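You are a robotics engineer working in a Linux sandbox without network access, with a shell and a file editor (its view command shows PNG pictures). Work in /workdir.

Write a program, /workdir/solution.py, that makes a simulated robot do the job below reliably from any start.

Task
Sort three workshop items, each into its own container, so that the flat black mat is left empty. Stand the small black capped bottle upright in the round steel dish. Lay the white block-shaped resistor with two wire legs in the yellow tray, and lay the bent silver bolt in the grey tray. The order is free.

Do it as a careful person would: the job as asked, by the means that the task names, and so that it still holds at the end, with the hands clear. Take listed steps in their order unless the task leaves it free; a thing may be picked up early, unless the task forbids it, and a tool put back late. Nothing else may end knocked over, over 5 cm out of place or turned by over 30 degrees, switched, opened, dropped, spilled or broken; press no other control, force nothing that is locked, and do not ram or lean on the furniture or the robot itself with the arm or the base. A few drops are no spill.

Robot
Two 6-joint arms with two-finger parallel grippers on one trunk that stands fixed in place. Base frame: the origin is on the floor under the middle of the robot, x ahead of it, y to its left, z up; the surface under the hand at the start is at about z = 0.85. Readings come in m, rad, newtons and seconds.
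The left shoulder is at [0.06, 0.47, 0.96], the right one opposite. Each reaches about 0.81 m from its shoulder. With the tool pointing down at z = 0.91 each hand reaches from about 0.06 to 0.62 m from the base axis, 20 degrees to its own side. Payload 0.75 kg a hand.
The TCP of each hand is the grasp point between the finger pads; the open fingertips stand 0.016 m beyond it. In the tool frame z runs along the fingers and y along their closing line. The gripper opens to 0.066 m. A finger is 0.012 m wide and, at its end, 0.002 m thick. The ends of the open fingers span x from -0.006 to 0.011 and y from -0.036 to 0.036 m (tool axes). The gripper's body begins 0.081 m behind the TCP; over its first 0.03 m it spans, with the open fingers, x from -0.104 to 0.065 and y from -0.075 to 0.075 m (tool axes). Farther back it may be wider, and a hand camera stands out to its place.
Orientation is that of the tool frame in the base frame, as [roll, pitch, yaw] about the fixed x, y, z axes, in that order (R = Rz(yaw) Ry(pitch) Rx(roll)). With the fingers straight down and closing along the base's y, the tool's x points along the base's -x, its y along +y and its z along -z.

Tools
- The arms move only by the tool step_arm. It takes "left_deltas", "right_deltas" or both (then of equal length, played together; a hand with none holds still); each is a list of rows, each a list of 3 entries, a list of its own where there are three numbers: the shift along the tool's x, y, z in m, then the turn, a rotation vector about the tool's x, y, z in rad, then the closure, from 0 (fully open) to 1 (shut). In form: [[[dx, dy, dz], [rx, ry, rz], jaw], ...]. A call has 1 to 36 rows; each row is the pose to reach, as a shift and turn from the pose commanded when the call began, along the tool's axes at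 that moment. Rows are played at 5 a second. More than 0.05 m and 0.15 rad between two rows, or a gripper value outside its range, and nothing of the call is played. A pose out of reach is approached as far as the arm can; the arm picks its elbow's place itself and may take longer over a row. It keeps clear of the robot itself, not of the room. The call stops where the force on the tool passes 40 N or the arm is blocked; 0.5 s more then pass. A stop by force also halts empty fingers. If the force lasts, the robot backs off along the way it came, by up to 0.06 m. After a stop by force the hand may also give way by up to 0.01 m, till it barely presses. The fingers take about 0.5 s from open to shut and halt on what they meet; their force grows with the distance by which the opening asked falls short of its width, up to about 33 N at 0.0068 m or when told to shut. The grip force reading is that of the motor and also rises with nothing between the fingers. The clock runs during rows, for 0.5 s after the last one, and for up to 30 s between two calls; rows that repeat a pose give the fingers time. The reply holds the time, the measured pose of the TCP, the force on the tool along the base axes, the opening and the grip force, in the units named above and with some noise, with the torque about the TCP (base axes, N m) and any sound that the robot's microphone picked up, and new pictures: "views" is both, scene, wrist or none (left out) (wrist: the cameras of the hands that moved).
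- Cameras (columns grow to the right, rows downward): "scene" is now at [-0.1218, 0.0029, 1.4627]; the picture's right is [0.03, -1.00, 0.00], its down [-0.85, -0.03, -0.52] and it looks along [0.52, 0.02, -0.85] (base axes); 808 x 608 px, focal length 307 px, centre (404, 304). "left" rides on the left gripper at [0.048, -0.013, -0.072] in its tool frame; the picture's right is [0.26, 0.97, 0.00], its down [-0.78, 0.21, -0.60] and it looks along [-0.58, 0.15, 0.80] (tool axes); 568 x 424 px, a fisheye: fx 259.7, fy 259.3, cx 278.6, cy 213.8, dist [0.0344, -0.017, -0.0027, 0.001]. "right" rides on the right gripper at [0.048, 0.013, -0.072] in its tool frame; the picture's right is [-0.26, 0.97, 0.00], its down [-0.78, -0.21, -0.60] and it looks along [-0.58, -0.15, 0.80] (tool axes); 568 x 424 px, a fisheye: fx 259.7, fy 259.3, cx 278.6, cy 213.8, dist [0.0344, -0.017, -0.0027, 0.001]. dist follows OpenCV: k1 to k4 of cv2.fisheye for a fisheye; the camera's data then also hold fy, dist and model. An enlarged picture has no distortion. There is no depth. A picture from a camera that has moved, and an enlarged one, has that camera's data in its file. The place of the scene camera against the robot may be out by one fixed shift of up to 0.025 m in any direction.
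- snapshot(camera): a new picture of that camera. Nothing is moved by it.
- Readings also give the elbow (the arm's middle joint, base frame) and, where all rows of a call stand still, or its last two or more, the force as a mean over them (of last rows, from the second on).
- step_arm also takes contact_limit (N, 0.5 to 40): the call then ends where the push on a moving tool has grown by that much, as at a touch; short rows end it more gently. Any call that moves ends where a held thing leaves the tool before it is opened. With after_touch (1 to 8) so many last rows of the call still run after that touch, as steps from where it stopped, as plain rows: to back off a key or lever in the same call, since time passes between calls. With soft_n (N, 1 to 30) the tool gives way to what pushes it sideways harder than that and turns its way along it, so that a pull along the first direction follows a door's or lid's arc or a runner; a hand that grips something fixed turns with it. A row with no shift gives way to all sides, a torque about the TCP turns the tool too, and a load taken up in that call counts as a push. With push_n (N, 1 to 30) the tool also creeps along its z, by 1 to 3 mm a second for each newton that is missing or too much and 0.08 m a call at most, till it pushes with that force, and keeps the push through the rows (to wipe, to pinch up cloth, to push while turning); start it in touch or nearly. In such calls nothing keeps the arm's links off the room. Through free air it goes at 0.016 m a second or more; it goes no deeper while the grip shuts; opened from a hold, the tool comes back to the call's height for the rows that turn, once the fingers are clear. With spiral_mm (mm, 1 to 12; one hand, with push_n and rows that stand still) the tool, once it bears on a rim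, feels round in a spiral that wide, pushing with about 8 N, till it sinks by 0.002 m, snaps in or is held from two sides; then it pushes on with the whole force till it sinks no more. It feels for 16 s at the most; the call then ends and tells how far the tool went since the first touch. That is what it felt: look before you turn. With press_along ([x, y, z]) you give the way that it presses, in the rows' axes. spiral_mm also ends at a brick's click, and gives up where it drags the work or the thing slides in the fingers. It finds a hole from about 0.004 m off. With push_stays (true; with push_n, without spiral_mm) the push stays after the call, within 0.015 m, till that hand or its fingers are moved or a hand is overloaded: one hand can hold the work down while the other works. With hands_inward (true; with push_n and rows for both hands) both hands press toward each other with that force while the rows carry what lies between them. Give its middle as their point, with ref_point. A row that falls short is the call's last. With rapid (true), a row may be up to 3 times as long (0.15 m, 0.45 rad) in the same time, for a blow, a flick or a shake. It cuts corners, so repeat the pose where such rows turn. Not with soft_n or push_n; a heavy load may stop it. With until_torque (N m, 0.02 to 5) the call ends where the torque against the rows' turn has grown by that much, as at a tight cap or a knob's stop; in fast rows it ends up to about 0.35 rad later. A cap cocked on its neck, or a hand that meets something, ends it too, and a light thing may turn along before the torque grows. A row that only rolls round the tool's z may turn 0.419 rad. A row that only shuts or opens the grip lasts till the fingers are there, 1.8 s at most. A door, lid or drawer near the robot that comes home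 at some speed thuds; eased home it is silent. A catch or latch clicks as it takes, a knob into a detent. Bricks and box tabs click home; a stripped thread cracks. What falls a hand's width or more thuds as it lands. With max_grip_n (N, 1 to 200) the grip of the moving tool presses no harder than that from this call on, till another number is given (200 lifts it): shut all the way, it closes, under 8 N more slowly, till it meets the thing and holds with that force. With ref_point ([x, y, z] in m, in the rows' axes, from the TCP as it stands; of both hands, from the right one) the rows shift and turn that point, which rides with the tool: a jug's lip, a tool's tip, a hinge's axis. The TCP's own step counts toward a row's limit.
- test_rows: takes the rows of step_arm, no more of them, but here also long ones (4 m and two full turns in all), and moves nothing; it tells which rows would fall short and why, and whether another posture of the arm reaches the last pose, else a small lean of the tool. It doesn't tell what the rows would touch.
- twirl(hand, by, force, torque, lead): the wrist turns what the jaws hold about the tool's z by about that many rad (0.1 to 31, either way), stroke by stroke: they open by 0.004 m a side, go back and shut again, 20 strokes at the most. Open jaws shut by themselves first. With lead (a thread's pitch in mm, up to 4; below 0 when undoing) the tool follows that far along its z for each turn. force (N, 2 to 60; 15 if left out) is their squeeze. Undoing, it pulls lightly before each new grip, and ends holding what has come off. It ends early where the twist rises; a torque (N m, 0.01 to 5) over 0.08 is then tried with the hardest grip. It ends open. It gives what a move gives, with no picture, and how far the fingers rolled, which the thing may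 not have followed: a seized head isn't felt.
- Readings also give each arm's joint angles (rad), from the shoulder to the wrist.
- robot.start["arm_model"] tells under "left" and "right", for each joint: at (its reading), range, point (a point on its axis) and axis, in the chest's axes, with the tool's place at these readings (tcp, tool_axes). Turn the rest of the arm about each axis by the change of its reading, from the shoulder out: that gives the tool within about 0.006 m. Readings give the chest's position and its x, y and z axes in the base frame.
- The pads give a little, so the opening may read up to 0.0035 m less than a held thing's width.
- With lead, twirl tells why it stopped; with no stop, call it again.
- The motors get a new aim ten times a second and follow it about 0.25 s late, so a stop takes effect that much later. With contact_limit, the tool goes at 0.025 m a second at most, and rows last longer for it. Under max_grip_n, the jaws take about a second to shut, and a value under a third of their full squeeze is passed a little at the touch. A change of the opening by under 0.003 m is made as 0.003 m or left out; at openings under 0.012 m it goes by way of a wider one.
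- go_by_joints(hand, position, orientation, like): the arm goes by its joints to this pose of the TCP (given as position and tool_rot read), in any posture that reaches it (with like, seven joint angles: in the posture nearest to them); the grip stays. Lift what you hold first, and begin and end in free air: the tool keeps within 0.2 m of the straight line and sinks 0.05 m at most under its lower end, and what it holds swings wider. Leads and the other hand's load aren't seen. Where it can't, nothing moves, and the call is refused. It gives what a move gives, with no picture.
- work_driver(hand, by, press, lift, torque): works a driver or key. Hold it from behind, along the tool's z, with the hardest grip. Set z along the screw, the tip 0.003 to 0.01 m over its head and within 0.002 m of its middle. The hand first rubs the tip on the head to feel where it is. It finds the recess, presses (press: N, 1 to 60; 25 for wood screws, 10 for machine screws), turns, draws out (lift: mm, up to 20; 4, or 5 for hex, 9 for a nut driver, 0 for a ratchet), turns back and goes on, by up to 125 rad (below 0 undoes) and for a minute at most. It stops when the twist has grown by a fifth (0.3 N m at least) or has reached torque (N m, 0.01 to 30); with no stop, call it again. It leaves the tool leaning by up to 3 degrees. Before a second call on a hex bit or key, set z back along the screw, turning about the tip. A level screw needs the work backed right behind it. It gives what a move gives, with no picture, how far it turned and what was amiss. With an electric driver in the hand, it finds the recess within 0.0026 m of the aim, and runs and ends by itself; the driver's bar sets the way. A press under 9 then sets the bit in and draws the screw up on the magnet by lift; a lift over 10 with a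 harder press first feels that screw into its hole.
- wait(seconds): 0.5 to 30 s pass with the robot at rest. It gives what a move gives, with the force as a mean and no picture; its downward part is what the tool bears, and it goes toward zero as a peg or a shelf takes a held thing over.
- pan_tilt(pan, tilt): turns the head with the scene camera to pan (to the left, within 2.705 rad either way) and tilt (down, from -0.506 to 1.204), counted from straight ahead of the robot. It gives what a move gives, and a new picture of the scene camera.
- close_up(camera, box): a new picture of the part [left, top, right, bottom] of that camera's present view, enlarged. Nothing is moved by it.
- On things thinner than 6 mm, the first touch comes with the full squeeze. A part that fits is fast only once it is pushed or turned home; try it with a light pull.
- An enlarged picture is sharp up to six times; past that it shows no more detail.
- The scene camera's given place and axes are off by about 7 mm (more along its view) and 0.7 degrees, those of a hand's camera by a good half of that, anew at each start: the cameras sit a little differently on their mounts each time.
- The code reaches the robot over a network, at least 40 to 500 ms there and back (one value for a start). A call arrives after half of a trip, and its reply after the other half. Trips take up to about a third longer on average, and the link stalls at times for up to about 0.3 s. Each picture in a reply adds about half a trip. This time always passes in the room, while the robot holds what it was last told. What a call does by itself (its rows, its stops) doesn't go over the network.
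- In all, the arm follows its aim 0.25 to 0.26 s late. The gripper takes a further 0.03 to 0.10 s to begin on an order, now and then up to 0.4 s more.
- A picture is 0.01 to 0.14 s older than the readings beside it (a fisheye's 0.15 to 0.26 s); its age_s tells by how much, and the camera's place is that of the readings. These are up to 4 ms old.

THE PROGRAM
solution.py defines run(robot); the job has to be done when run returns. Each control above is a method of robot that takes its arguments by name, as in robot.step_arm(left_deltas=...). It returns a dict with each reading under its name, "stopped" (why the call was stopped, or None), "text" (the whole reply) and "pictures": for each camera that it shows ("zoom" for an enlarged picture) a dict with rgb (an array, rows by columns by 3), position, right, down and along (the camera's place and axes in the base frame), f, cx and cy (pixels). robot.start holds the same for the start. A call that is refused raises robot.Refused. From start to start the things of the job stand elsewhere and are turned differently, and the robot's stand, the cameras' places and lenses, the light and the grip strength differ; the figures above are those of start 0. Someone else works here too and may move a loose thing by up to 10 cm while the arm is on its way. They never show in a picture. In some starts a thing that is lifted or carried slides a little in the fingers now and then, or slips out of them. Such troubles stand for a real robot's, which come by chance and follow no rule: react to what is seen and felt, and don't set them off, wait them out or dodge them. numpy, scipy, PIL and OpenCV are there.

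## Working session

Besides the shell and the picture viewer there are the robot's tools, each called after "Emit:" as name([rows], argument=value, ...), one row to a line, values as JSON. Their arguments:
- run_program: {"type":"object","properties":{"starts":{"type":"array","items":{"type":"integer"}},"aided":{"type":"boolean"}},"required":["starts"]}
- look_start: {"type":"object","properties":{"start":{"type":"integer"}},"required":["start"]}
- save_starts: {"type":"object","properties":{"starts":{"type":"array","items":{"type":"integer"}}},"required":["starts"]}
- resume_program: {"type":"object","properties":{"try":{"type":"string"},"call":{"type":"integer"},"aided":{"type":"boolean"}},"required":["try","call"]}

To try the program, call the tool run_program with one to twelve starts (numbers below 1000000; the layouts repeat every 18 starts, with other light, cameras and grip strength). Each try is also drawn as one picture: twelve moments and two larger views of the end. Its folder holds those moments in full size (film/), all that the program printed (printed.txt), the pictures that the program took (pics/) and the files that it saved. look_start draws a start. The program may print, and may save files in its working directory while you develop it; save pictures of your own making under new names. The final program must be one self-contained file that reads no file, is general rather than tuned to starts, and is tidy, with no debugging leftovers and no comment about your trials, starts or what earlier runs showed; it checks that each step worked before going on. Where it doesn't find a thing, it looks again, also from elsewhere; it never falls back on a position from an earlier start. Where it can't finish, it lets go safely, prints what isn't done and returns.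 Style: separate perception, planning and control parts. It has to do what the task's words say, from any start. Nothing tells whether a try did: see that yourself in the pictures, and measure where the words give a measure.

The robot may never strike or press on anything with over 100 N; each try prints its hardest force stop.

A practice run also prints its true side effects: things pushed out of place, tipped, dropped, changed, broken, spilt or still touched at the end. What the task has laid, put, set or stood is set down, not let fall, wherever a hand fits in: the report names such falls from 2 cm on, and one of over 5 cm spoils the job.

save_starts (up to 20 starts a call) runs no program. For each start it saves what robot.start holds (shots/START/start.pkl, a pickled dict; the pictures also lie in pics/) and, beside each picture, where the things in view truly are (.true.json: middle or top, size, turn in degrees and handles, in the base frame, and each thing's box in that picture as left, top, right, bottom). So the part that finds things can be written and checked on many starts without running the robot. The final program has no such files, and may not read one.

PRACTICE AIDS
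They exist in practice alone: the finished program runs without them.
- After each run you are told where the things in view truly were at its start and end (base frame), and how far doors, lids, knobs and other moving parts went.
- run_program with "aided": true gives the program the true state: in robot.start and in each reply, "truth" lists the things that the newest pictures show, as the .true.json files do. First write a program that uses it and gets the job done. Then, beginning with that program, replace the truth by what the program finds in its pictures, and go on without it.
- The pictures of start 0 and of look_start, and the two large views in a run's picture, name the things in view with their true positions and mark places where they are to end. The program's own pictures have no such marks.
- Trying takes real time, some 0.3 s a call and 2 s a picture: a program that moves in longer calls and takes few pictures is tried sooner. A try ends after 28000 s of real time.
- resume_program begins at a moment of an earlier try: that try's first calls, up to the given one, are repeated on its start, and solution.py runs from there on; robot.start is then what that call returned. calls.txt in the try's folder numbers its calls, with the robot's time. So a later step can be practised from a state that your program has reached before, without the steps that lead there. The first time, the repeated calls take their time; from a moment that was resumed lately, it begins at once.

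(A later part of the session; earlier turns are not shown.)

```bash
cd /workdir && wc -l src/*.py && cat src/p0_head.py src/p1_cam.py src/p2_shape.py
```

```text
  100 src/p0_head.py
  162 src/p1_cam.py
  250 src/p2_shape.py
  121 src/p3_calib.py
   96 src/p4_map.py
  170 src/p5_scene.py
  190 src/p6_plan.py
  183 src/p7_ctl.py
  205 src/p8_task.py
 1477 total
"""Clear the black mat: bottle into the steel dish, resistor into the yellow tray, bolt into the grey tray.

Perception  The head camera maps the bench from above and finds things by their outlines. Each hand
            picture is matched to the wood grain of that map, which tells where the fingers truly are.
Planning    Chooses the hand, the grasp and the way of setting down within the arms' reach.
Control     Moves the arms, making up for the friction of their joints.
Task        Pick, carry, set down and check, with a fresh look before every step.

Lengths are in metres, angles in radians. Unless said otherwise, places are in the frame of the map.
"""
import copy
import itertools
from contextlib import contextmanager
from dataclasses import dataclass, replace

import cv2
import numpy as np
from scipy.optimize import least_squares
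from scipy.spatial import ConvexHull
from scipy.spatial.transform import Rotation

BENCH_Z = 0.85
UP = np.array([0.0, 0.0, 1.0])
TOOL_DOWN = np.diag([-1.0, 1.0, -1.0])
FULL_OPENING = 0.066
FINGERTIP = np.array([0.0037, 0.0, 0.016])


class Trouble(Exception):
    """A step did not work; the job goes on from a fresh look at the bench."""


def turn(vector):
    return Rotation.from_rotvec(vector).as_matrix()


def turn_vector(matrix):
    return Rotation.from_matrix(matrix).as_rotvec()


def yawed(angle):
    return turn(angle * UP)


def pitched(angle):
    return turn([0.0, angle, 0.0])


def wrap(angle, period=2 * np.pi):
    return (angle + period / 2) % period - period / 2


def ramp(values, zero, one):
    return np.clip((values - zero) / (one - zero), 0, 1).astype(np.float32)


def length(vector):
    return float(np.linalg.norm(vector))


@dataclass
class Pose:
    """A frame: its origin p and its axes as the columns of R."""
    p: np.ndarray
    R: np.ndarray

    @staticmethod
    def flat(x, y, z, yaw=0.0):
        return Pose(np.array([x, y, z], float), yawed(yaw))

    @property
    def yaw(self):
        return float(np.arctan2(self.R[1, 0], self.R[0, 0]))

    def __matmul__(self, other):
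        return Pose(self.p + self.R @ other.p, self.R @ other.R)

    def inverse(self):
        return Pose(-self.R.T @ self.p, self.R.T)

    def apply(self, points):
        return np.asarray(points) @ self.R.T + self.p

    def shifted(self, shift):
        return Pose(self.p + shift, self.R)

    def raised(self, height):
        return self.shifted(height * UP)

    def nudged(self, step):
        """Shifted by step[:3] and turned about its own origin by step[3:], both in outer axes."""
        return Pose(self.p + step[:3], turn(step[3:]) @ self.R)

    def distance(self, other):
        return length(other.p - self.p)

    def angle(self, other):
        return length(turn_vector(other.R @ self.R.T))


# ---------------------------------------------------------------------------------------------------
# Perception: cameras and colours
# ---------------------------------------------------------------------------------------------------

FISHEYE_FIELD = 1.08


class Grid:
    """A square-pixel raster on a level plane; rows run along x, columns along y."""

    def __init__(self, centre, half, pitch, z):
        self.count = 2 * np.ceil(np.broadcast_to(half, 2) / pitch).astype(int) + 1
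        self.origin = np.asarray(centre[:2], float) - (self.count // 2) * pitch
        self.pitch, self.z = pitch, z

    def points(self):
        rows, columns = np.indices(self.count)
        return self.to_world(np.stack([columns, rows], -1))

    def to_world(self, pixels):
        xy = self.origin + np.asarray(pixels)[..., ::-1] * self.pitch
        return np.concatenate([xy, np.full_like(xy[..., :1], self.z)], -1)

    def to_pixels(self, points):
        return ((np.asarray(points)[..., :2] - self.origin) / self.pitch)[..., ::-1]


class View:
    """A picture with its camera model (pinhole or fisheye) and a mask of the pixels that show the room."""

    def __init__(self, picture):
        self.rgb = picture["rgb"]
        axes = np.array([picture["right"], picture["down"], picture["along"]]).T
        self.pose = Pose(np.array(picture["position"], float), Rotation.from_matrix(axes).as_matrix())
        self.focal = np.array([picture["f"], picture.get("fy", picture["f"])], float)
        self.centre = np.array([picture["cx"], picture["cy"]], float)
        self.fisheye = picture.get("dist")
        self.clear = np.ones(self.rgb.shape[:2], np.uint8)
        if self.fisheye is not None:
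            off_axis = np.linalg.norm((np.indices(self.clear.shape[::-1]).T - self.centre) / self.focal, axis=-1)
            self.clear[off_axis > FISHEYE_FIELD] = 0

    def at(self, pose):
        other = copy.copy(self)
        other.pose = pose
        return other

    def covered_by(self, parts, margin=0):
        """The mask of the pixels that the convex parts hide, widened by so many pixels."""
        mask = np.zeros_like(self.clear)
        for part in parts:
            pixels = np.clip(self.project(part), -4000, 4000)
            cv2.fillConvexPoly(mask, cv2.convexHull(np.rint(pixels).astype(np.int32)), 1)
        return grow(mask, margin) if margin else mask

    def without(self, parts, margin=2):
        other = copy.copy(self)
        other.clear = self.clear & ~self.covered_by(parts, margin)
        return other

    def project(self, points):
        local = (np.asarray(points) - self.pose.p) @ self.pose.R
        if self.fisheye is None:
            return local[..., :2] / np.maximum(local[..., 2:], 1e-6) * self.focal + self.centre
        off_axis = np.maximum(np.linalg.norm(local[..., :2], axis=-1, keepdims=True), 1e-9)
        angle = np.minimum(np.arctan2(off_axis, local[..., 2:]), 1.6)
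        stretch = np.polyval([*self.fisheye[::-1], 1.0], angle * angle)
        return local[..., :2] / off_axis * angle * stretch * self.focal + self.centre

    def sample(self, image, points):
        """The values of an image of this view's size at the pixels that show a raster of points."""
        return cv2.remap(image, self.project(points).astype(np.float32), None, cv2.INTER_LINEAR).astype(np.float32)

    def onto_plane(self, points, z):
        """Where the points appear on the level plane at height z, seen from this camera."""
        rays = np.asarray(points) - self.pose.p
        return self.pose.p + rays * ((z - self.pose.p[2]) / np.minimum(rays[..., 2:], -1e-3))

    def from_above(self, grid):
        """The picture laid onto the grid, and the mask of what it shows there."""
        points = grid.points()
        pixels = self.project(points).astype(np.float32)
        middle = points[len(points) // 2, points.shape[1] // 2]
        blur = 0.4 * grid.pitch * self.focal[0] / length(middle - self.pose.p)
        source = cv2.GaussianBlur(self.rgb, (0, 0), blur) if blur > 0.6 else self.rgb
        return (cv2.remap(source, pixels, None, cv2.INTER_LINEAR).astype(np.float32),
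                cv2.remap(self.clear, pixels, None, cv2.INTER_NEAREST).astype(np.float32))


def stitch(views):
    """One wide view out of equally enlarged parts of the same camera's picture."""
    whole = copy.copy(views[0])
    whole.centre = np.max([view.centre for view in views], axis=0)
    size = np.max([whole.centre - view.centre + view.rgb.shape[1::-1] for view in views], axis=0).astype(int)
    total, weight = np.zeros((size[1], size[0], 3), np.float32), np.zeros((size[1], size[0]), np.float32)
    for view in views:
        scale = whole.focal / view.focal
        warp = np.c_[np.diag(scale), whole.centre - scale * view.centre]
        inward = cv2.distanceTransform(np.pad(view.clear, 1), cv2.DIST_L1, 3)[1:-1, 1:-1] - 0.99
        share = cv2.warpAffine(inward, warp, tuple(size)) ** 2
        total += share[..., None] * cv2.warpAffine(view.rgb, warp, tuple(size), flags=cv2.INTER_CUBIC,
                                                   borderMode=cv2.BORDER_REPLICATE)
        weight += share
    whole.rgb = np.rint(total / np.maximum(weight, 1e-9)[..., None]).astype(np.uint8)
    whole.clear = (weight > 0).astype(np.uint8)
    return whole


def disc(radius):
    size = 2 * max(1, round(radius)) + 1
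    return cv2.getStructuringElement(cv2.MORPH_ELLIPSE, (size, size))


def grow(mask, pixels):
    return cv2.dilate(mask, disc(pixels))


def warmth(rgb):
    return (rgb[..., 0] - rgb[..., 2]) / (rgb.max(-1) + 12)


def hue(rgb):
    """0 for red, 1 for yellow."""
    return (rgb[..., 1] - rgb[..., 2]) / np.maximum(rgb[..., 0] - rgb[..., 2], 8)


def saturation(rgb):
    return (rgb.max(-1) - rgb.min(-1)) / (rgb.max(-1) + 12)


def neutral(rgb):
    return ramp(saturation(rgb), 0.33, 0.2)


def dark_neutral(rgb):
    return np.maximum(neutral(rgb) * ramp(rgb[..., 1], 175, 145), ramp(rgb.max(-1), 60, 35))


def light_neutral(rgb):
    return neutral(rgb) * (0.7 * ramp(rgb[..., 1], 15, 35) + 0.3 * ramp(rgb[..., 1], 90, 140))


def yellow(rgb):
    return ramp(hue(rgb), 0.52, 0.64) * ramp(warmth(rgb), 0.2, 0.33)


def wood(rgb, least_warmth=0.25):
    return (warmth(rgb) > least_warmth) & (hue(rgb) < 0.64) & (rgb[..., 0] > 65)


def pallor(rgb):
    return rgb.min(-1) / 255


def white(rgb):
    return ramp(rgb.min(-1), 90, 180) * ramp(saturation(rgb), 0.36, 0.14)


def black(rgb):
    return ramp(np.log(rgb.max(-1) + 1), np.log(130), np.log(30))


# ---------------------------------------------------------------------------------------------------
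# Perception: the things of the job
# ---------------------------------------------------------------------------------------------------

def block(size_x, size_y, bottom, top, corner=0.0):
    """Corner points of an upright block whose upright edges are rounded."""
    angles = np.linspace(0, 2 * np.pi, 24, endpoint=False) + np.pi / 24
    round_ = np.c_[np.cos(angles), np.sin(angles)]
    ring = np.sign(round_) * (np.array([size_x, size_y]) / 2 - corner) + corner * round_
    return np.vstack([np.c_[ring, np.full(len(ring), z)] for z in (bottom, top)])


def rod(start, end, radius):
    """Points on the two rims of a round rod."""
    start, end = np.array(start, float), np.array(end, float)
    across = np.linalg.svd([end - start])[2][1:]
    angles = np.linspace(0, 2 * np.pi, 20, endpoint=False)
    ring = radius * np.c_[np.cos(angles), np.sin(angles)] @ across
    return np.vstack([start + ring, end + ring])


def cylinder(radius, bottom, top):
    return block(2 * radius, 2 * radius, bottom, top, radius)


def filled(part, steps=5):
    """The part's points, and more along the lines from its first half to its second."""
    return np.linspace(*np.split(part, 2), steps).reshape(-1, 3)


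@dataclass(eq=False)
class Shape:
    """A thing at rest, as convex parts in a frame whose origin lies on its support."""
    parts: list
    colour: object         # picture -> 0..1, high on the thing and low around it
    period: float          # turn after which it looks the same; 0 for a round thing
    border: float          # width of the surroundings that it is compared with
    sure: float            # score from which a match counts
    slim: float = 0.0      # patches of its colour that are wider than this are background
    glints: bool = False   # it is told by how much its colour varies from point to point
    faces: list = None     # the parts that show its colour, if not all do
    blanks: tuple = ()     # parts in front that lack the colour
    sites: tuple = ()      # places for the fingertips, which close along a site's y
    righted: Pose = None   # its frame as it is to be set down, if it has fallen over

    @property
    def height(self):
        return max(part[:, 2].max() for part in self.parts)

    @property
    def radius(self):
        return max(np.linalg.norm(part[:, :2], axis=1).max() for part in self.parts)


@dataclass
class Sighting:
    shape: Shape
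    pose: Pose
    score: float

    @property
    def parts(self):
        return [self.pose.apply(part) for part in self.shape.parts]

    @property
    def certainty(self):
        return self.score / self.shape.sure


@dataclass(eq=False)
class Holder:
    """The mat or a container: things rest on its floor, a block whose top is the floor's surface."""
    name: str
    shape: Shape
    floor: np.ndarray
    mouth: np.ndarray = None   # the inner edge of its rim

    @property
    def floor_z(self):
        return BENCH_Z + self.floor[:, 2].max()

    @property
    def depth(self):
        return self.shape.height - self.floor[:, 2].max()


@dataclass(eq=False)
class Item:
    """A thing to be sorted; its first shape is the one in which it stands or lies at the start."""
    name: str
    shapes: tuple
    home: Holder
    width: float           # between the fingers
    opening: float         # of the fingers as they come down around it


MAT_SIZE, MAT_EDGE_ROUNDING = np.array([0.14, 0.118, 0.009]), 0.0005
MAT_BLOCK = block(*MAT_SIZE[:2], 0, MAT_SIZE[2])
MAT = Holder("black mat", Shape([MAT_BLOCK], dark_neutral, np.pi, 0.012, 0.35), MAT_BLOCK)

TRAY_BLOCK = block(0.1, 0.07, 0, 0.02, 0.005)
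TRAY_FLOOR, TRAY_MOUTH = (block(0.094, 0.064, z, z, 0.003) for z in (0.002, 0.02))
YELLOW_TRAY = Holder("yellow tray", Shape([TRAY_BLOCK], yellow, np.pi, 0.008, 0.4), TRAY_FLOOR, TRAY_MOUTH)
GREY_TRAY = Holder("grey tray", Shape([TRAY_BLOCK], light_neutral, np.pi, 0.008, 0.5), TRAY_FLOOR, TRAY_MOUTH)
DISH = Holder("steel dish", Shape([cylinder(0.074, 0, 0.042)], light_neutral, 0, 0.01, 0.45,
                                  faces=[cylinder(0.074, 0.04, 0.042)]),
              cylinder(0.056, 0.014, 0.014), cylinder(0.069, 0.042, 0.042))
CONTAINERS = (DISH, YELLOW_TRAY, GREY_TRAY)
HOLDERS = (*CONTAINERS, MAT)


def bottle_shapes():
    radius, height, neck = 0.018, 0.059, 0.043
    body = np.vstack([cylinder(radius, 0, 0.035), cylinder(0.013, 0, neck)])
    cap = cylinder(0.0137, neck, height)
    standing = Shape([body, cap], black, 0, 0.005, 0.25, slim=0.06, blanks=(cylinder(0.0137, height, height),),
                     sites=tuple(Pose.flat(0, 0, 0.016, yaw) for yaw in np.arange(0, np.pi, np.pi / 12)))
    righted = Pose(np.array([-0.024, 0, radius]), pitched(np.pi / 2))
    lying = Shape([righted.apply(body), righted.apply(cap)], black, 2 * np.pi, 0.005, 0.25, slim=0.06,
                  sites=(Pose.flat(0, 0, 0.008),), righted=righted)
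    return standing, lying


def resistor_shapes():
    legs = rod((-0.0325, 0, 0.002), (0.0325, 0, 0.002), 0.0006)
    return (Shape([block(0.023, 0.009, 0, 0.009), legs], white, np.pi, 0.004, 0.3, slim=0.02,
                  faces=[block(0.023, 0.009, 0.007, 0.009), legs], sites=(Pose.flat(0, 0, 0),)),)


def bolt_shapes():
    """The bolt lying on either side."""
    radius, shapes = 0.0038, []
    for side in (1, -1):
        plain, bend, thread = np.array([[-0.0335, -0.013, radius], [0.003, 0.014, radius],
                                        [0.0325, -0.013, radius]]) * [side, 1, 1]
        legs = [(end - bend) / length(end - bend) for end in (plain, thread)]
        sites = tuple(Pose.flat(*(bend + 0.018 * leg)[:2], 0, np.arctan2(leg[1], leg[0])) for leg in legs)
        shapes.append(Shape([rod(bend, plain, radius), rod(bend, thread, radius)], pallor, 2 * np.pi, 0.005, 0.3,
                            glints=True, sites=sites, faces=[rod(bend, end, radius + 0.001) for end in (plain, thread)]))
    return tuple(shapes)


BOTTLE = Item("bottle", bottle_shapes(), DISH, 0.036, 0.062)
BOLT = Item("bolt", bolt_shapes(), GREY_TRAY, 0.0075, 0.024)
RESISTOR = Item("resistor", resistor_shapes(), YELLOW_TRAY, 0.009, 0.026)
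ITEMS = (BOTTLE, BOLT, RESISTOR)


def finger_parts(opening):
    """The two fingers in the tool frame; each is given by its section at three heights."""
    sections = ((0.016, (-0.0015, 0.009), (0.0, 0.0022)), (-0.012, (-0.0115, 0.0145), (0.0024, 0.014)),
                (-0.07, (-0.036, 0.027), (0.005, 0.044)))
    corners = np.array([list(itertools.product(xs, ys, [z])) for z, xs, ys in sections])
    finger = np.vstack([np.linspace(a, b, 8).reshape(-1, 3) for a, b in itertools.pairwise(corners)])
    return [(finger + [0, opening / 2, 0]) * [1, side, 1] for side in (-1, 1)]


GRIPPER_BODY = np.array(list(itertools.product(np.linspace(-0.104, 0.075, 8), np.linspace(-0.075, 0.075, 7),
                                               (-0.081, -0.111))))


def gripper_points(opening):
    return np.vstack([*finger_parts(opening), GRIPPER_BODY])


# ---------------------------------------------------------------------------------------------------
# Perception: finding things by their outlines
# ---------------------------------------------------------------------------------------------------

def silhouette(view, shape, pose, grid):
    """The thing's coloured faces as this view would show them when laid onto the grid, from 0 to 1."""
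    fine = 3
    mask = np.zeros(grid.count * fine, np.uint8)
    for parts, value in ((shape.faces or shape.parts, 255), (shape.blanks, 0)):
        for part in parts:
            pixels = (grid.to_pixels(view.onto_plane(pose.apply(part), grid.z)) + 0.5) * fine - 0.5
            cv2.fillConvexPoly(mask, cv2.convexHull(np.rint(pixels * 16).astype(np.int32)), value, shift=4)
    return cv2.resize(mask, tuple(grid.count[::-1]), interpolation=cv2.INTER_AREA).astype(np.float32) / 255


def peak_offset(before, middle, after):
    """Where a parabola through three neighbouring values has its top, from the middle one."""
    return np.clip(0.5 * (after - before) / np.maximum(2 * middle - before - after, 1e-9), -0.5, 0.5)


def match_outline(view, shape, centre, half, yaws, pitch):
    """The best places for the shape within half of the centre: its colour inside less its colour around it."""
    z = centre[2] + shape.height / 2
    corners = np.vstack([view.onto_plane(Pose.flat(*centre, yaw).apply(np.vstack(shape.parts)), z) for yaw in yaws])
    stencil = Grid(centre, np.minimum(np.abs(corners - centre)[:, :2].max(0), 0.15) + shape.border, pitch, z)
    search = Grid(centre, half, pitch, centre[2])
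    rgb, clear = view.from_above(Grid(centre, (search.count // 2 + stencil.count // 2 - 0.5) * pitch, pitch, z))
    colour = shape.colour(rgb) * clear
    if shape.slim:
        patch = disc(shape.slim / 2 / pitch)
        colour = np.maximum(colour - cv2.dilate(cv2.erode(colour + 1 - clear, patch) * clear, patch), 0)
    if shape.glints:
        clear = cv2.erode(clear, disc(0.0022 / pitch))
        smooth = cv2.GaussianBlur(colour, (0, 0), 0.0004 / pitch)
        colour = ramp(cv2.morphologyEx(smooth, cv2.MORPH_GRADIENT, disc(0.0017 / pitch)), 0.09, 0.27) * clear

    def mean_under(mask):
        seen = cv2.matchTemplate(clear, mask, cv2.TM_CCORR) / mask.sum()
        return cv2.matchTemplate(colour, mask, cv2.TM_CCORR) / mask.sum() / np.maximum(seen, 0.3), seen

    scores = []
    for yaw in yaws:
        inside = silhouette(view, shape, Pose.flat(*centre, yaw), stencil)
        around = grow(inside, shape.border / pitch) - inside
        (within, seen), (without, seen_around) = mean_under(inside), mean_under(around)
        scores.append((within - without) * ramp(np.minimum(seen, seen_around), 0.15, 0.35))
    scores = np.array(scores)
    padded = np.pad(scores, 1, mode="reflect" if min(scores.shape) > 1 else "edge")
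    while scores.max() > 0:
        index = np.array(np.unravel_index(scores.argmax(), scores.shape))
        exact = index + [peak_offset(*(padded[tuple(index + 1 + k * axis)] for k in (-1, 0, 1)))
                         for axis in np.eye(3, dtype=int)]
        yaw = np.interp(exact[0], np.arange(len(yaws)), yaws)
        yield Sighting(shape, Pose.flat(*search.to_world(exact[:0:-1]), yaw), float(scores.max()))
        apart = np.linalg.norm(search.points() - search.to_world(index[:0:-1]), axis=-1)
        scores[:, apart < 0.7 * shape.radius] = 0


def match_near(view, sighting, half=0.003, turn_step=0.02):
    """The best match of the same shape close to a sighting."""
    shape = sighting.shape
    yaws = sighting.pose.yaw + turn_step * np.arange(-3, 4) if shape.period else [0.0]
    matches = match_outline(view, shape, sighting.pose.p, half, yaws, np.clip(shape.radius / 70, 0.0005, 0.001))
    return next(matches, replace(sighting, score=0.0))


def sharpen(view, sighting):
    """The same thing, placed as exactly as the view allows."""
    return match_near(view, match_near(view, sighting, 0.012, 0.06))


def candidates(view, shape, centre, half, count=3):
    """The best sightings of the shape, resting at the centre's height and within half of it."""
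    yaws = np.arange(0, shape.period, 0.13) if shape.period else [0.0]
    rough = match_outline(view, shape, np.asarray(centre, float), half, yaws,
                          np.clip(shape.radius / 24, 0.0012, 0.004))
    return [sharpen(view, sighting) for sighting in itertools.islice(rough, count)]


def surest(sightings):
    """The best of the sightings, or None if it isn't good enough."""
    best = max(sightings, key=lambda sighting: sighting.certainty, default=None)
    return best if best and best.certainty >= 1 else None
```

```bash
cd /workdir && cat src/p5_scene.py src/p6_plan.py
```

```text
# ---------------------------------------------------------------------------------------------------
# Perception: what lies where
# ---------------------------------------------------------------------------------------------------

WORK_CENTRE, WORK_HALF = np.array([0.39, 0.02, BENCH_Z]), np.array([0.24, 0.54])


def inside(part, points):
    """How far the points lie inside the convex part's outline as seen from above; below 0 outside."""
    walls = ConvexHull(part[:, :2]).equations
    return -(np.atleast_2d(points)[:, :2] @ walls[:, :2].T + walls[:, 2]).max(1)


def follow(view, sighting):
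    """The thing found again near its last known place, or None."""
    return surest([sharpen(view, sighting)])


def has_moved(view, last):
    """Whether a view from above a container's last known place shows it gone from there."""
    in_place = match_near(view, last).score
    best = surest(candidates(view, last.shape, last.pose.p, 0.1, count=1))
    return in_place < 0.2 or bool(best and best.score > in_place + 0.2 and best.pose.distance(last.pose) > 0.012)


def shows_well(view, sighting):
    """Whether the camera is high enough above the thing for its outline to be matched."""
    return view.pose.p[2] - sighting.pose.p[2] > 1.75 * sighting.shape.height


class Scene:
    """The mat, the containers and the items, as they were last seen."""

    def __init__(self, view):
        self.first = self.view = view
        self.seen = dict.fromkeys((*HOLDERS, *ITEMS))
        self.witnessed = {}    # what a hand camera has seen from close by
        self.doubts = []       # items, each with a place where a hand camera has not found it
        self.update(view)

    def update(self, view):
        """Takes in a new picture from the head camera."""
        self.view = view
        for thing, last in self.seen.items():
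            again = last and follow(self.unobstructed(view, thing), last)
            self.seen[thing] = again if again and again.score > 0.85 * last.score else None
        for thing in self.seen:
            self.seen[thing] = self.seen[thing] or self._find(thing)

    def _find(self, thing):
        sightings = self._search(thing, self.view, WORK_CENTRE, WORK_HALF)
        if known := self.witnessed.get(thing):
            sightings.append(replace(known, score=known.shape.sure + match_near(self.view, known).score))
        return surest(sightings)

    def spot(self, thing, view, centre, half):
        """Looks for the thing in a hand camera's view; the head's picture helps to tell look-alikes apart."""
        sightings = [sighting for sighting in self._search(thing, view, centre, half) if sighting.certainty >= 1]
        return max(sightings, key=lambda sighting: sighting.score + match_near(self.view, sighting).score, default=None)

    def _search(self, thing, view, centre, half):
        """Sightings within half of the centre. An item may rest on the mat, in any container or on the bench."""
        if thing in HOLDERS:
            return candidates(view, thing.shape, centre, half)
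        view, sightings = self.unobstructed(view, thing), []
        for holder in (*filter(self.seen.get, HOLDERS), None):
            middle, reach = (self.seen[holder].pose.p, holder.shape.radius) if holder else (centre, half)
            low = np.maximum(centre[:2] - half, middle[:2] - reach)
            high = np.minimum(centre[:2] + half, middle[:2] + reach)
            if np.all(low < high):
                place = np.r_[(low + high) / 2, holder.floor_z if holder else BENCH_Z]
                sightings += [self._discounted(thing, sighting, holder) for shape in thing.shapes
                              for sighting in candidates(view, shape, place, (high - low) / 2)
                              if self.holder_at(sighting.pose.p) is holder]
        return sightings

    def _discounted(self, item, sighting, holder):
        """Off the mat only what is new counts, and a place counts less each time the item wasn't there."""
        score = sighting.score
        if holder is not MAT:
            score -= match_near(self.unobstructed(self.first, item), sighting).score
        misses = sum(other is item and length(place - sighting.pose.p) < 0.015 for other, place in self.doubts)
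        return replace(sighting, score=score * 0.7 ** misses)

    def witness(self, thing, sighting):
        self.seen[thing] = self.witnessed[thing] = sighting

    def forget(self, thing):
        self.seen[thing] = self.witnessed[thing] = None

    def doubt(self, item):
        self.doubts.append((item, self.seen[item].pose.p))
        self.forget(item)

    def unobstructed(self, view, thing):
        """For an item: the view less the other items and the walls of the containers that are deeper than it."""
        if thing in HOLDERS:
            return view
        view = view.without(self.parts_except(thing), 4)
        for holder in filter(self.seen.get, CONTAINERS):
            seen = self.seen[holder]
            if holder.shape.height > thing.shapes[0].height:
                floor = view.covered_by([self.floor(holder)]) & view.covered_by([seen.pose.apply(holder.mouth)])
                view.clear &= ~grow(view.covered_by(seen.parts) & ~floor, 2)
        return view

    def floor(self, holder):
        return self.seen[holder].pose.apply(holder.floor)

    def holder_at(self, point):
        """The container or mat under the point; None on the bare bench."""
        return next((holder for holder in filter(self.seen.get, HOLDERS) if inside(self.floor(holder), point) > 0), None)

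    def is_bench(self, points):
        """Whether the head camera sees wood at most of the points."""
        return wood(self.view.sample(self.view.rgb, points[None])).mean() > 0.8

    def is_home(self, item):
        sighting = self.seen[item]
        return bool(sighting and self.holder_at(sighting.pose.p) is item.home and not sighting.shape.righted
                    and inside(self.floor(item.home), np.vstack(sighting.parts)).min() > -0.003)

    def parts_except(self, item):
        return [part for other in ITEMS if other is not item and self.seen[other] for part in self.seen[other].parts]


class Terrain:
    """The heights of all that stands on the bench besides one item, for keeping clear of it."""

    def __init__(self, scene, item):
        self.grid = Grid(WORK_CENTRE, WORK_HALF + 0.1, 0.002, BENCH_Z)
        self.known = np.full(self.grid.count, BENCH_Z, np.float32)
        for holder in filter(scene.seen.get, HOLDERS):
            self._fill(*scene.seen[holder].parts)
            self._fill(scene.floor(holder))
        for part in scene.parts_except(item):
            self._fill(part)
        heights = self.known + self._clutter(scene)
        self.exact = heights
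        self.wary = np.mean([heights, *(grow(heights, cells) for cells in (1, 2, 3, 4))], axis=0)
        self.wide = grow(heights, 7)

    def _fill(self, part):
        outline = cv2.convexHull(np.rint(self.grid.to_pixels(part) * 16).astype(np.int32))
        cv2.fillConvexPoly(self.known, outline, float(part[:, 2].max()), shift=4)

    def _clutter(self, scene):
        """How tall anything unknown may be at each place, by what it hides from the head camera."""
        view = scene.view
        holders, items = ([part for thing in things if scene.seen[thing] for part in scene.seen[thing].parts]
                          for things in (HOLDERS, ITEMS))
        rgb = cv2.GaussianBlur(view.rgb, (0, 0), 1).astype(np.float32)
        strange = ~wood(rgb) & (view.covered_by(holders, 4) == 0) & (view.clear > 0)
        if scene.seen[YELLOW_TRAY]:
            strange |= (yellow(rgb) < 0.5) & (view.covered_by([scene.floor(YELLOW_TRAY)]) > 0)
        strange = (strange & (view.covered_by(items, 4) == 0)).astype(np.float32)
        points, step = self.grid.points(), 0.002
        points[..., 2] = self.known
        solid, height = np.ones(self.grid.count, bool), np.zeros(self.grid.count, np.float32)
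        for rise in np.arange(step, 0.06, step):
            solid &= view.sample(strange, points + rise * UP) > 0.5
            height += step * solid
        return height

    def gap(self, heights, points):
        """How far the lowest of the points stays above the given heights."""
        cells = np.clip(np.rint(self.grid.to_pixels(points))[:, ::-1].astype(int), 0, self.grid.count - 1)
        return float(np.min(points[:, 2] - heights[tuple(cells.T)]))


# ---------------------------------------------------------------------------------------------------
# Planning
# ---------------------------------------------------------------------------------------------------

EASY_SPAN, LONGEST_SPAN = 0.56, 0.585
HOVER, HEADROOM = 0.02, 0.01
RELAY_COST = 3.0


class Linkage:
    """An arm's geometry. Joints: waist, upper arm from upright, elbow bend, forearm roll, wrist pitch and roll."""
    LOWEST = np.array([-2.9, -1.5, 0.4, -2.9, 0.3, -2.85])
    HIGHEST = np.array([2.9, 1.3, 2.8, 2.9, 2.08, 2.85])

    def __init__(self, model, chest):
        shoulder, elbow, wrist = np.array(model["point"])[[1, 3, 5]]
        self.shoulder = shoulder + chest
        self.upper, self.fore, self.hand = length(elbow - shoulder), length(wrist - elbow), length(model["tcp"] - wrist)

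    def wrist(self, pose):
        return pose.p - self.hand * pose.R[:, 2] - self.shoulder

    def pose(self, joints):
        upper = yawed(joints[0]) @ pitched(joints[1])
        fore = upper @ pitched(joints[2])
        tool = fore @ Rotation.from_euler("ZYZ", joints[3:]).as_matrix()
        return Pose(self.shoulder + self.upper * upper[:, 2] + self.fore * fore[:, 2] + self.hand * tool[:, 2], tool)

    def joints(self, pose):
        wrist = self.wrist(pose)
        bend = np.arccos(np.clip((wrist @ wrist - self.upper ** 2 - self.fore ** 2) / (2 * self.upper * self.fore), -1, 1))
        waist = np.arctan2(wrist[1], wrist[0])
        lift = (np.arctan2(length(wrist[:2]), wrist[2])
                - np.arctan2(self.fore * np.sin(bend), self.upper + self.fore * np.cos(bend)))
        rest = (yawed(waist) @ pitched(lift + bend)).T @ pose.R
        return np.r_[waist, lift, bend, Rotation.from_matrix(rest).as_euler("ZYZ")]

    def within_reach(self, pose):
        """The pose, drawn toward the shoulder if it lies too far out."""
        wrist = self.wrist(pose)
        room = np.sqrt(max((LONGEST_SPAN + 0.006) ** 2 - wrist[2] ** 2, 0))
        return pose.shifted(np.r_[wrist[:2] * min(room / length(wrist[:2]) - 1, 0), 0])

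    def strain(self, pose):
        """The cost of holding the tool like this; infinite out of reach."""
        span = length(self.wrist(pose))
        if span > LONGEST_SPAN:
            return np.inf
        joints = self.joints(pose)
        if np.any(joints < self.LOWEST) or np.any(joints > self.HIGHEST):
            return np.inf
        return (max(span - EASY_SPAN, 0) / 0.02) ** 2 + 0.25 * (joints[5] / 2.5) ** 4


@dataclass
class Grasp:
    hand: str
    item: Item
    seen: Sighting
    tool: Pose             # in the frame of the thing as it is seen
    cost: float

    @property
    def shape(self):
        """The thing's shape once it has been set down."""
        return self.item.shapes[0] if self.seen.shape.righted else self.seen.shape

    @property
    def hold(self):
        """The tool in the frame of that shape."""
        return self.seen.shape.righted.inverse() @ self.tool if self.seen.shape.righted else self.tool

    @property
    def slack(self):
        """How far the thing can slide down in the fingers before it is out of them."""
        return self.shape.height - self.hold.apply(FINGERTIP)[2]


@dataclass
class Target:
    holder: Holder         # None for a stop on the way, from where the other hand takes over
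    pose: Pose
    cost: float


class Planner:
    """Chooses how to move one item, weighing reach, lean of the tool and room for the fingers."""

    def __init__(self, linkages, scene, item):
        self.linkages, self.scene, self.item = linkages, scene, item
        self.terrain = Terrain(scene, item)

    def _crowding(self, points):
        return (min(self.terrain.gap(self.terrain.wary, points) + 0.0005, 0) / 0.003) ** 2

    def _tool_cost(self, hand, tool, opening, rise):
        strain = sum(self.linkages[hand].strain(tool.raised(height)) for height in (0, rise)) / 2
        if strain == np.inf:
            return strain
        lean = np.arccos(np.clip(-tool.R[2, 2], -1, 1))
        return strain + (lean / 0.6) ** 2 + self._crowding(tool.apply(gripper_points(opening)))

    def grasps(self):
        seen = self.scene.seen[self.item]
        pitches = np.radians(np.arange(-60, 61, 6))
        rolls = np.radians([0, -5, 5, -10, 10] if seen.shape.period and not seen.shape.righted else [0])
        fingers, outline = np.vstack(finger_parts(self.item.opening)), self._outline(seen.shape)
        for site, flip, pitch, roll in itertools.product(seen.shape.sites, (0, np.pi), pitches, rolls):
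            axes = site.R @ yawed(flip) @ turn([roll, 0, 0]) @ pitched(pitch) @ TOOL_DOWN
            tool = Pose(site.p - axes @ FINGERTIP, axes)
            tool = tool.raised(site.p[2] - tool.apply(fingers)[:, 2].min())
            x, y, _ = (tool.inverse().apply(outline) - FINGERTIP).T
            hidden = np.mean((x < 0) & (np.abs(y) > self.item.width))
            for hand in self.linkages:
                cost = 2 * hidden + (roll / 0.14) ** 2 + self._tool_cost(hand, seen.pose @ tool, self.item.opening,
                                                            seen.shape.height + HOVER - site.p[2])
                if cost < np.inf:
                    yield Grasp(hand, self.item, seen, tool, cost)

    def _outline(self, shape):
        return np.vstack([filled(part) for part in shape.parts])

    def home_targets(self, shape):
        """Places in the item's container, near its middle and along its length."""
        holder, outline = self.item.home, self._outline(shape)
        middle = self.scene.seen[holder].pose.raised(holder.floor_z - BENCH_Z)
        if not shape.period:
            return [Target(holder, Pose.flat(*middle.p, yaw), 0.0) for yaw in np.arange(0, 2 * np.pi, np.pi / 12)]
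        targets = []
        for flip in (0, np.pi):
            poses = [(middle @ Pose.flat(x, y, 0, flip + yaw), (x * x + y * y) / 0.012 ** 2 + (yaw / 0.3) ** 2)
                     for x, y, yaw in itertools.product(np.arange(-3, 4) * 0.003, np.arange(-3, 4) * 0.003,
                                                        np.arange(-2, 3) * 0.1)]
            options = [Target(holder, pose, cost + self._crowding(pose.apply(outline))) for pose, cost in poses]
            targets += sorted(options, key=lambda target: target.cost)[:10]
        return targets

    def relay_targets(self, shape, hand):
        """Free places on the bench from where the other hand reaches the item."""
        other = next(linkage for name, linkage in self.linkages.items() if name != hand)
        outline, room = self._outline(shape), cylinder(shape.radius + 0.005, 0, 0)
        room = np.vstack([room * share for share in np.linspace(0, 1, 6)])
        spots = []
        for x, y in itertools.product(np.arange(0.22, 0.46, 0.01), np.arange(-0.12, 0.121, 0.01)):
            place = np.array([x, y, BENCH_Z])
            if self.terrain.gap(self.terrain.wide, place + room) > -0.005 and self.scene.is_bench(place + room):
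                spans = [length((place - linkage.shoulder)[:2]) for linkage in (other, self.linkages[hand])]
                spots.append((sum(max(span - 0.5, 0) ** 2 for span in spans) / 0.07 ** 2, place))
        return [Target(None, Pose.flat(*place, yaw), RELAY_COST + cost)
                for cost, place in sorted(spots, key=lambda spot: spot[0])[:2]
                for yaw in np.arange(0, 2 * np.pi, np.pi / 6)]

    def _placing_cost(self, grasp, target):
        rise = (target.holder.depth if target.holder else 0) + grasp.slack + HEADROOM
        return target.cost + self._tool_cost(grasp.hand, target.pose @ grasp.hold, release_opening(self.item), rise)

    def best(self, grasps):
        """The cheapest pair of a grasp and a target, or None."""
        targets, least, choice = {}, np.inf, None
        for grasp in sorted(grasps, key=lambda grasp: grasp.cost):
            if grasp.cost >= least:
                break
            if grasp.hand not in targets:
                targets[grasp.hand] = self.home_targets(grasp.shape) + self.relay_targets(grasp.shape, grasp.hand)
            for target in targets[grasp.hand]:
                if grasp.cost + target.cost < least and (cost := grasp.cost + self._placing_cost(grasp, target)) < least:
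                    least, choice = cost, (grasp, target)
        return choice

    def route(self, hand, start, goal, points, margin):
        """Tool poses from start to goal that keep the points (in the tool frame) above all in between."""
        poses = straight_route(self.linkages[hand], start, goal)
        needed = np.array([pose.p[2] + max(margin - self.terrain.gap(self.terrain.wide, pose.apply(points)), 0)
                           for pose in poses])
        heights = np.minimum(np.maximum.accumulate(needed), np.maximum.accumulate(needed[::-1])[::-1])
        return [start, *(pose.raised(height - pose.p[2]) for pose, height in zip(poses, heights)), goal]


def release_opening(item):
    return item.width + 0.012


def straight_route(linkage, start, goal):
    """Tool poses along the straight line, turning as the wrist's joints allow."""
    first, last = linkage.joints(start), linkage.joints(goal)
    count = 2 + int(max(start.distance(goal) / 0.015, np.abs(last - first).max() / 0.1))
    return [Pose(start.p + share * (goal.p - start.p), linkage.pose(first + share * (last - first)).R)
            for share in np.linspace(0, 1, count)]
```

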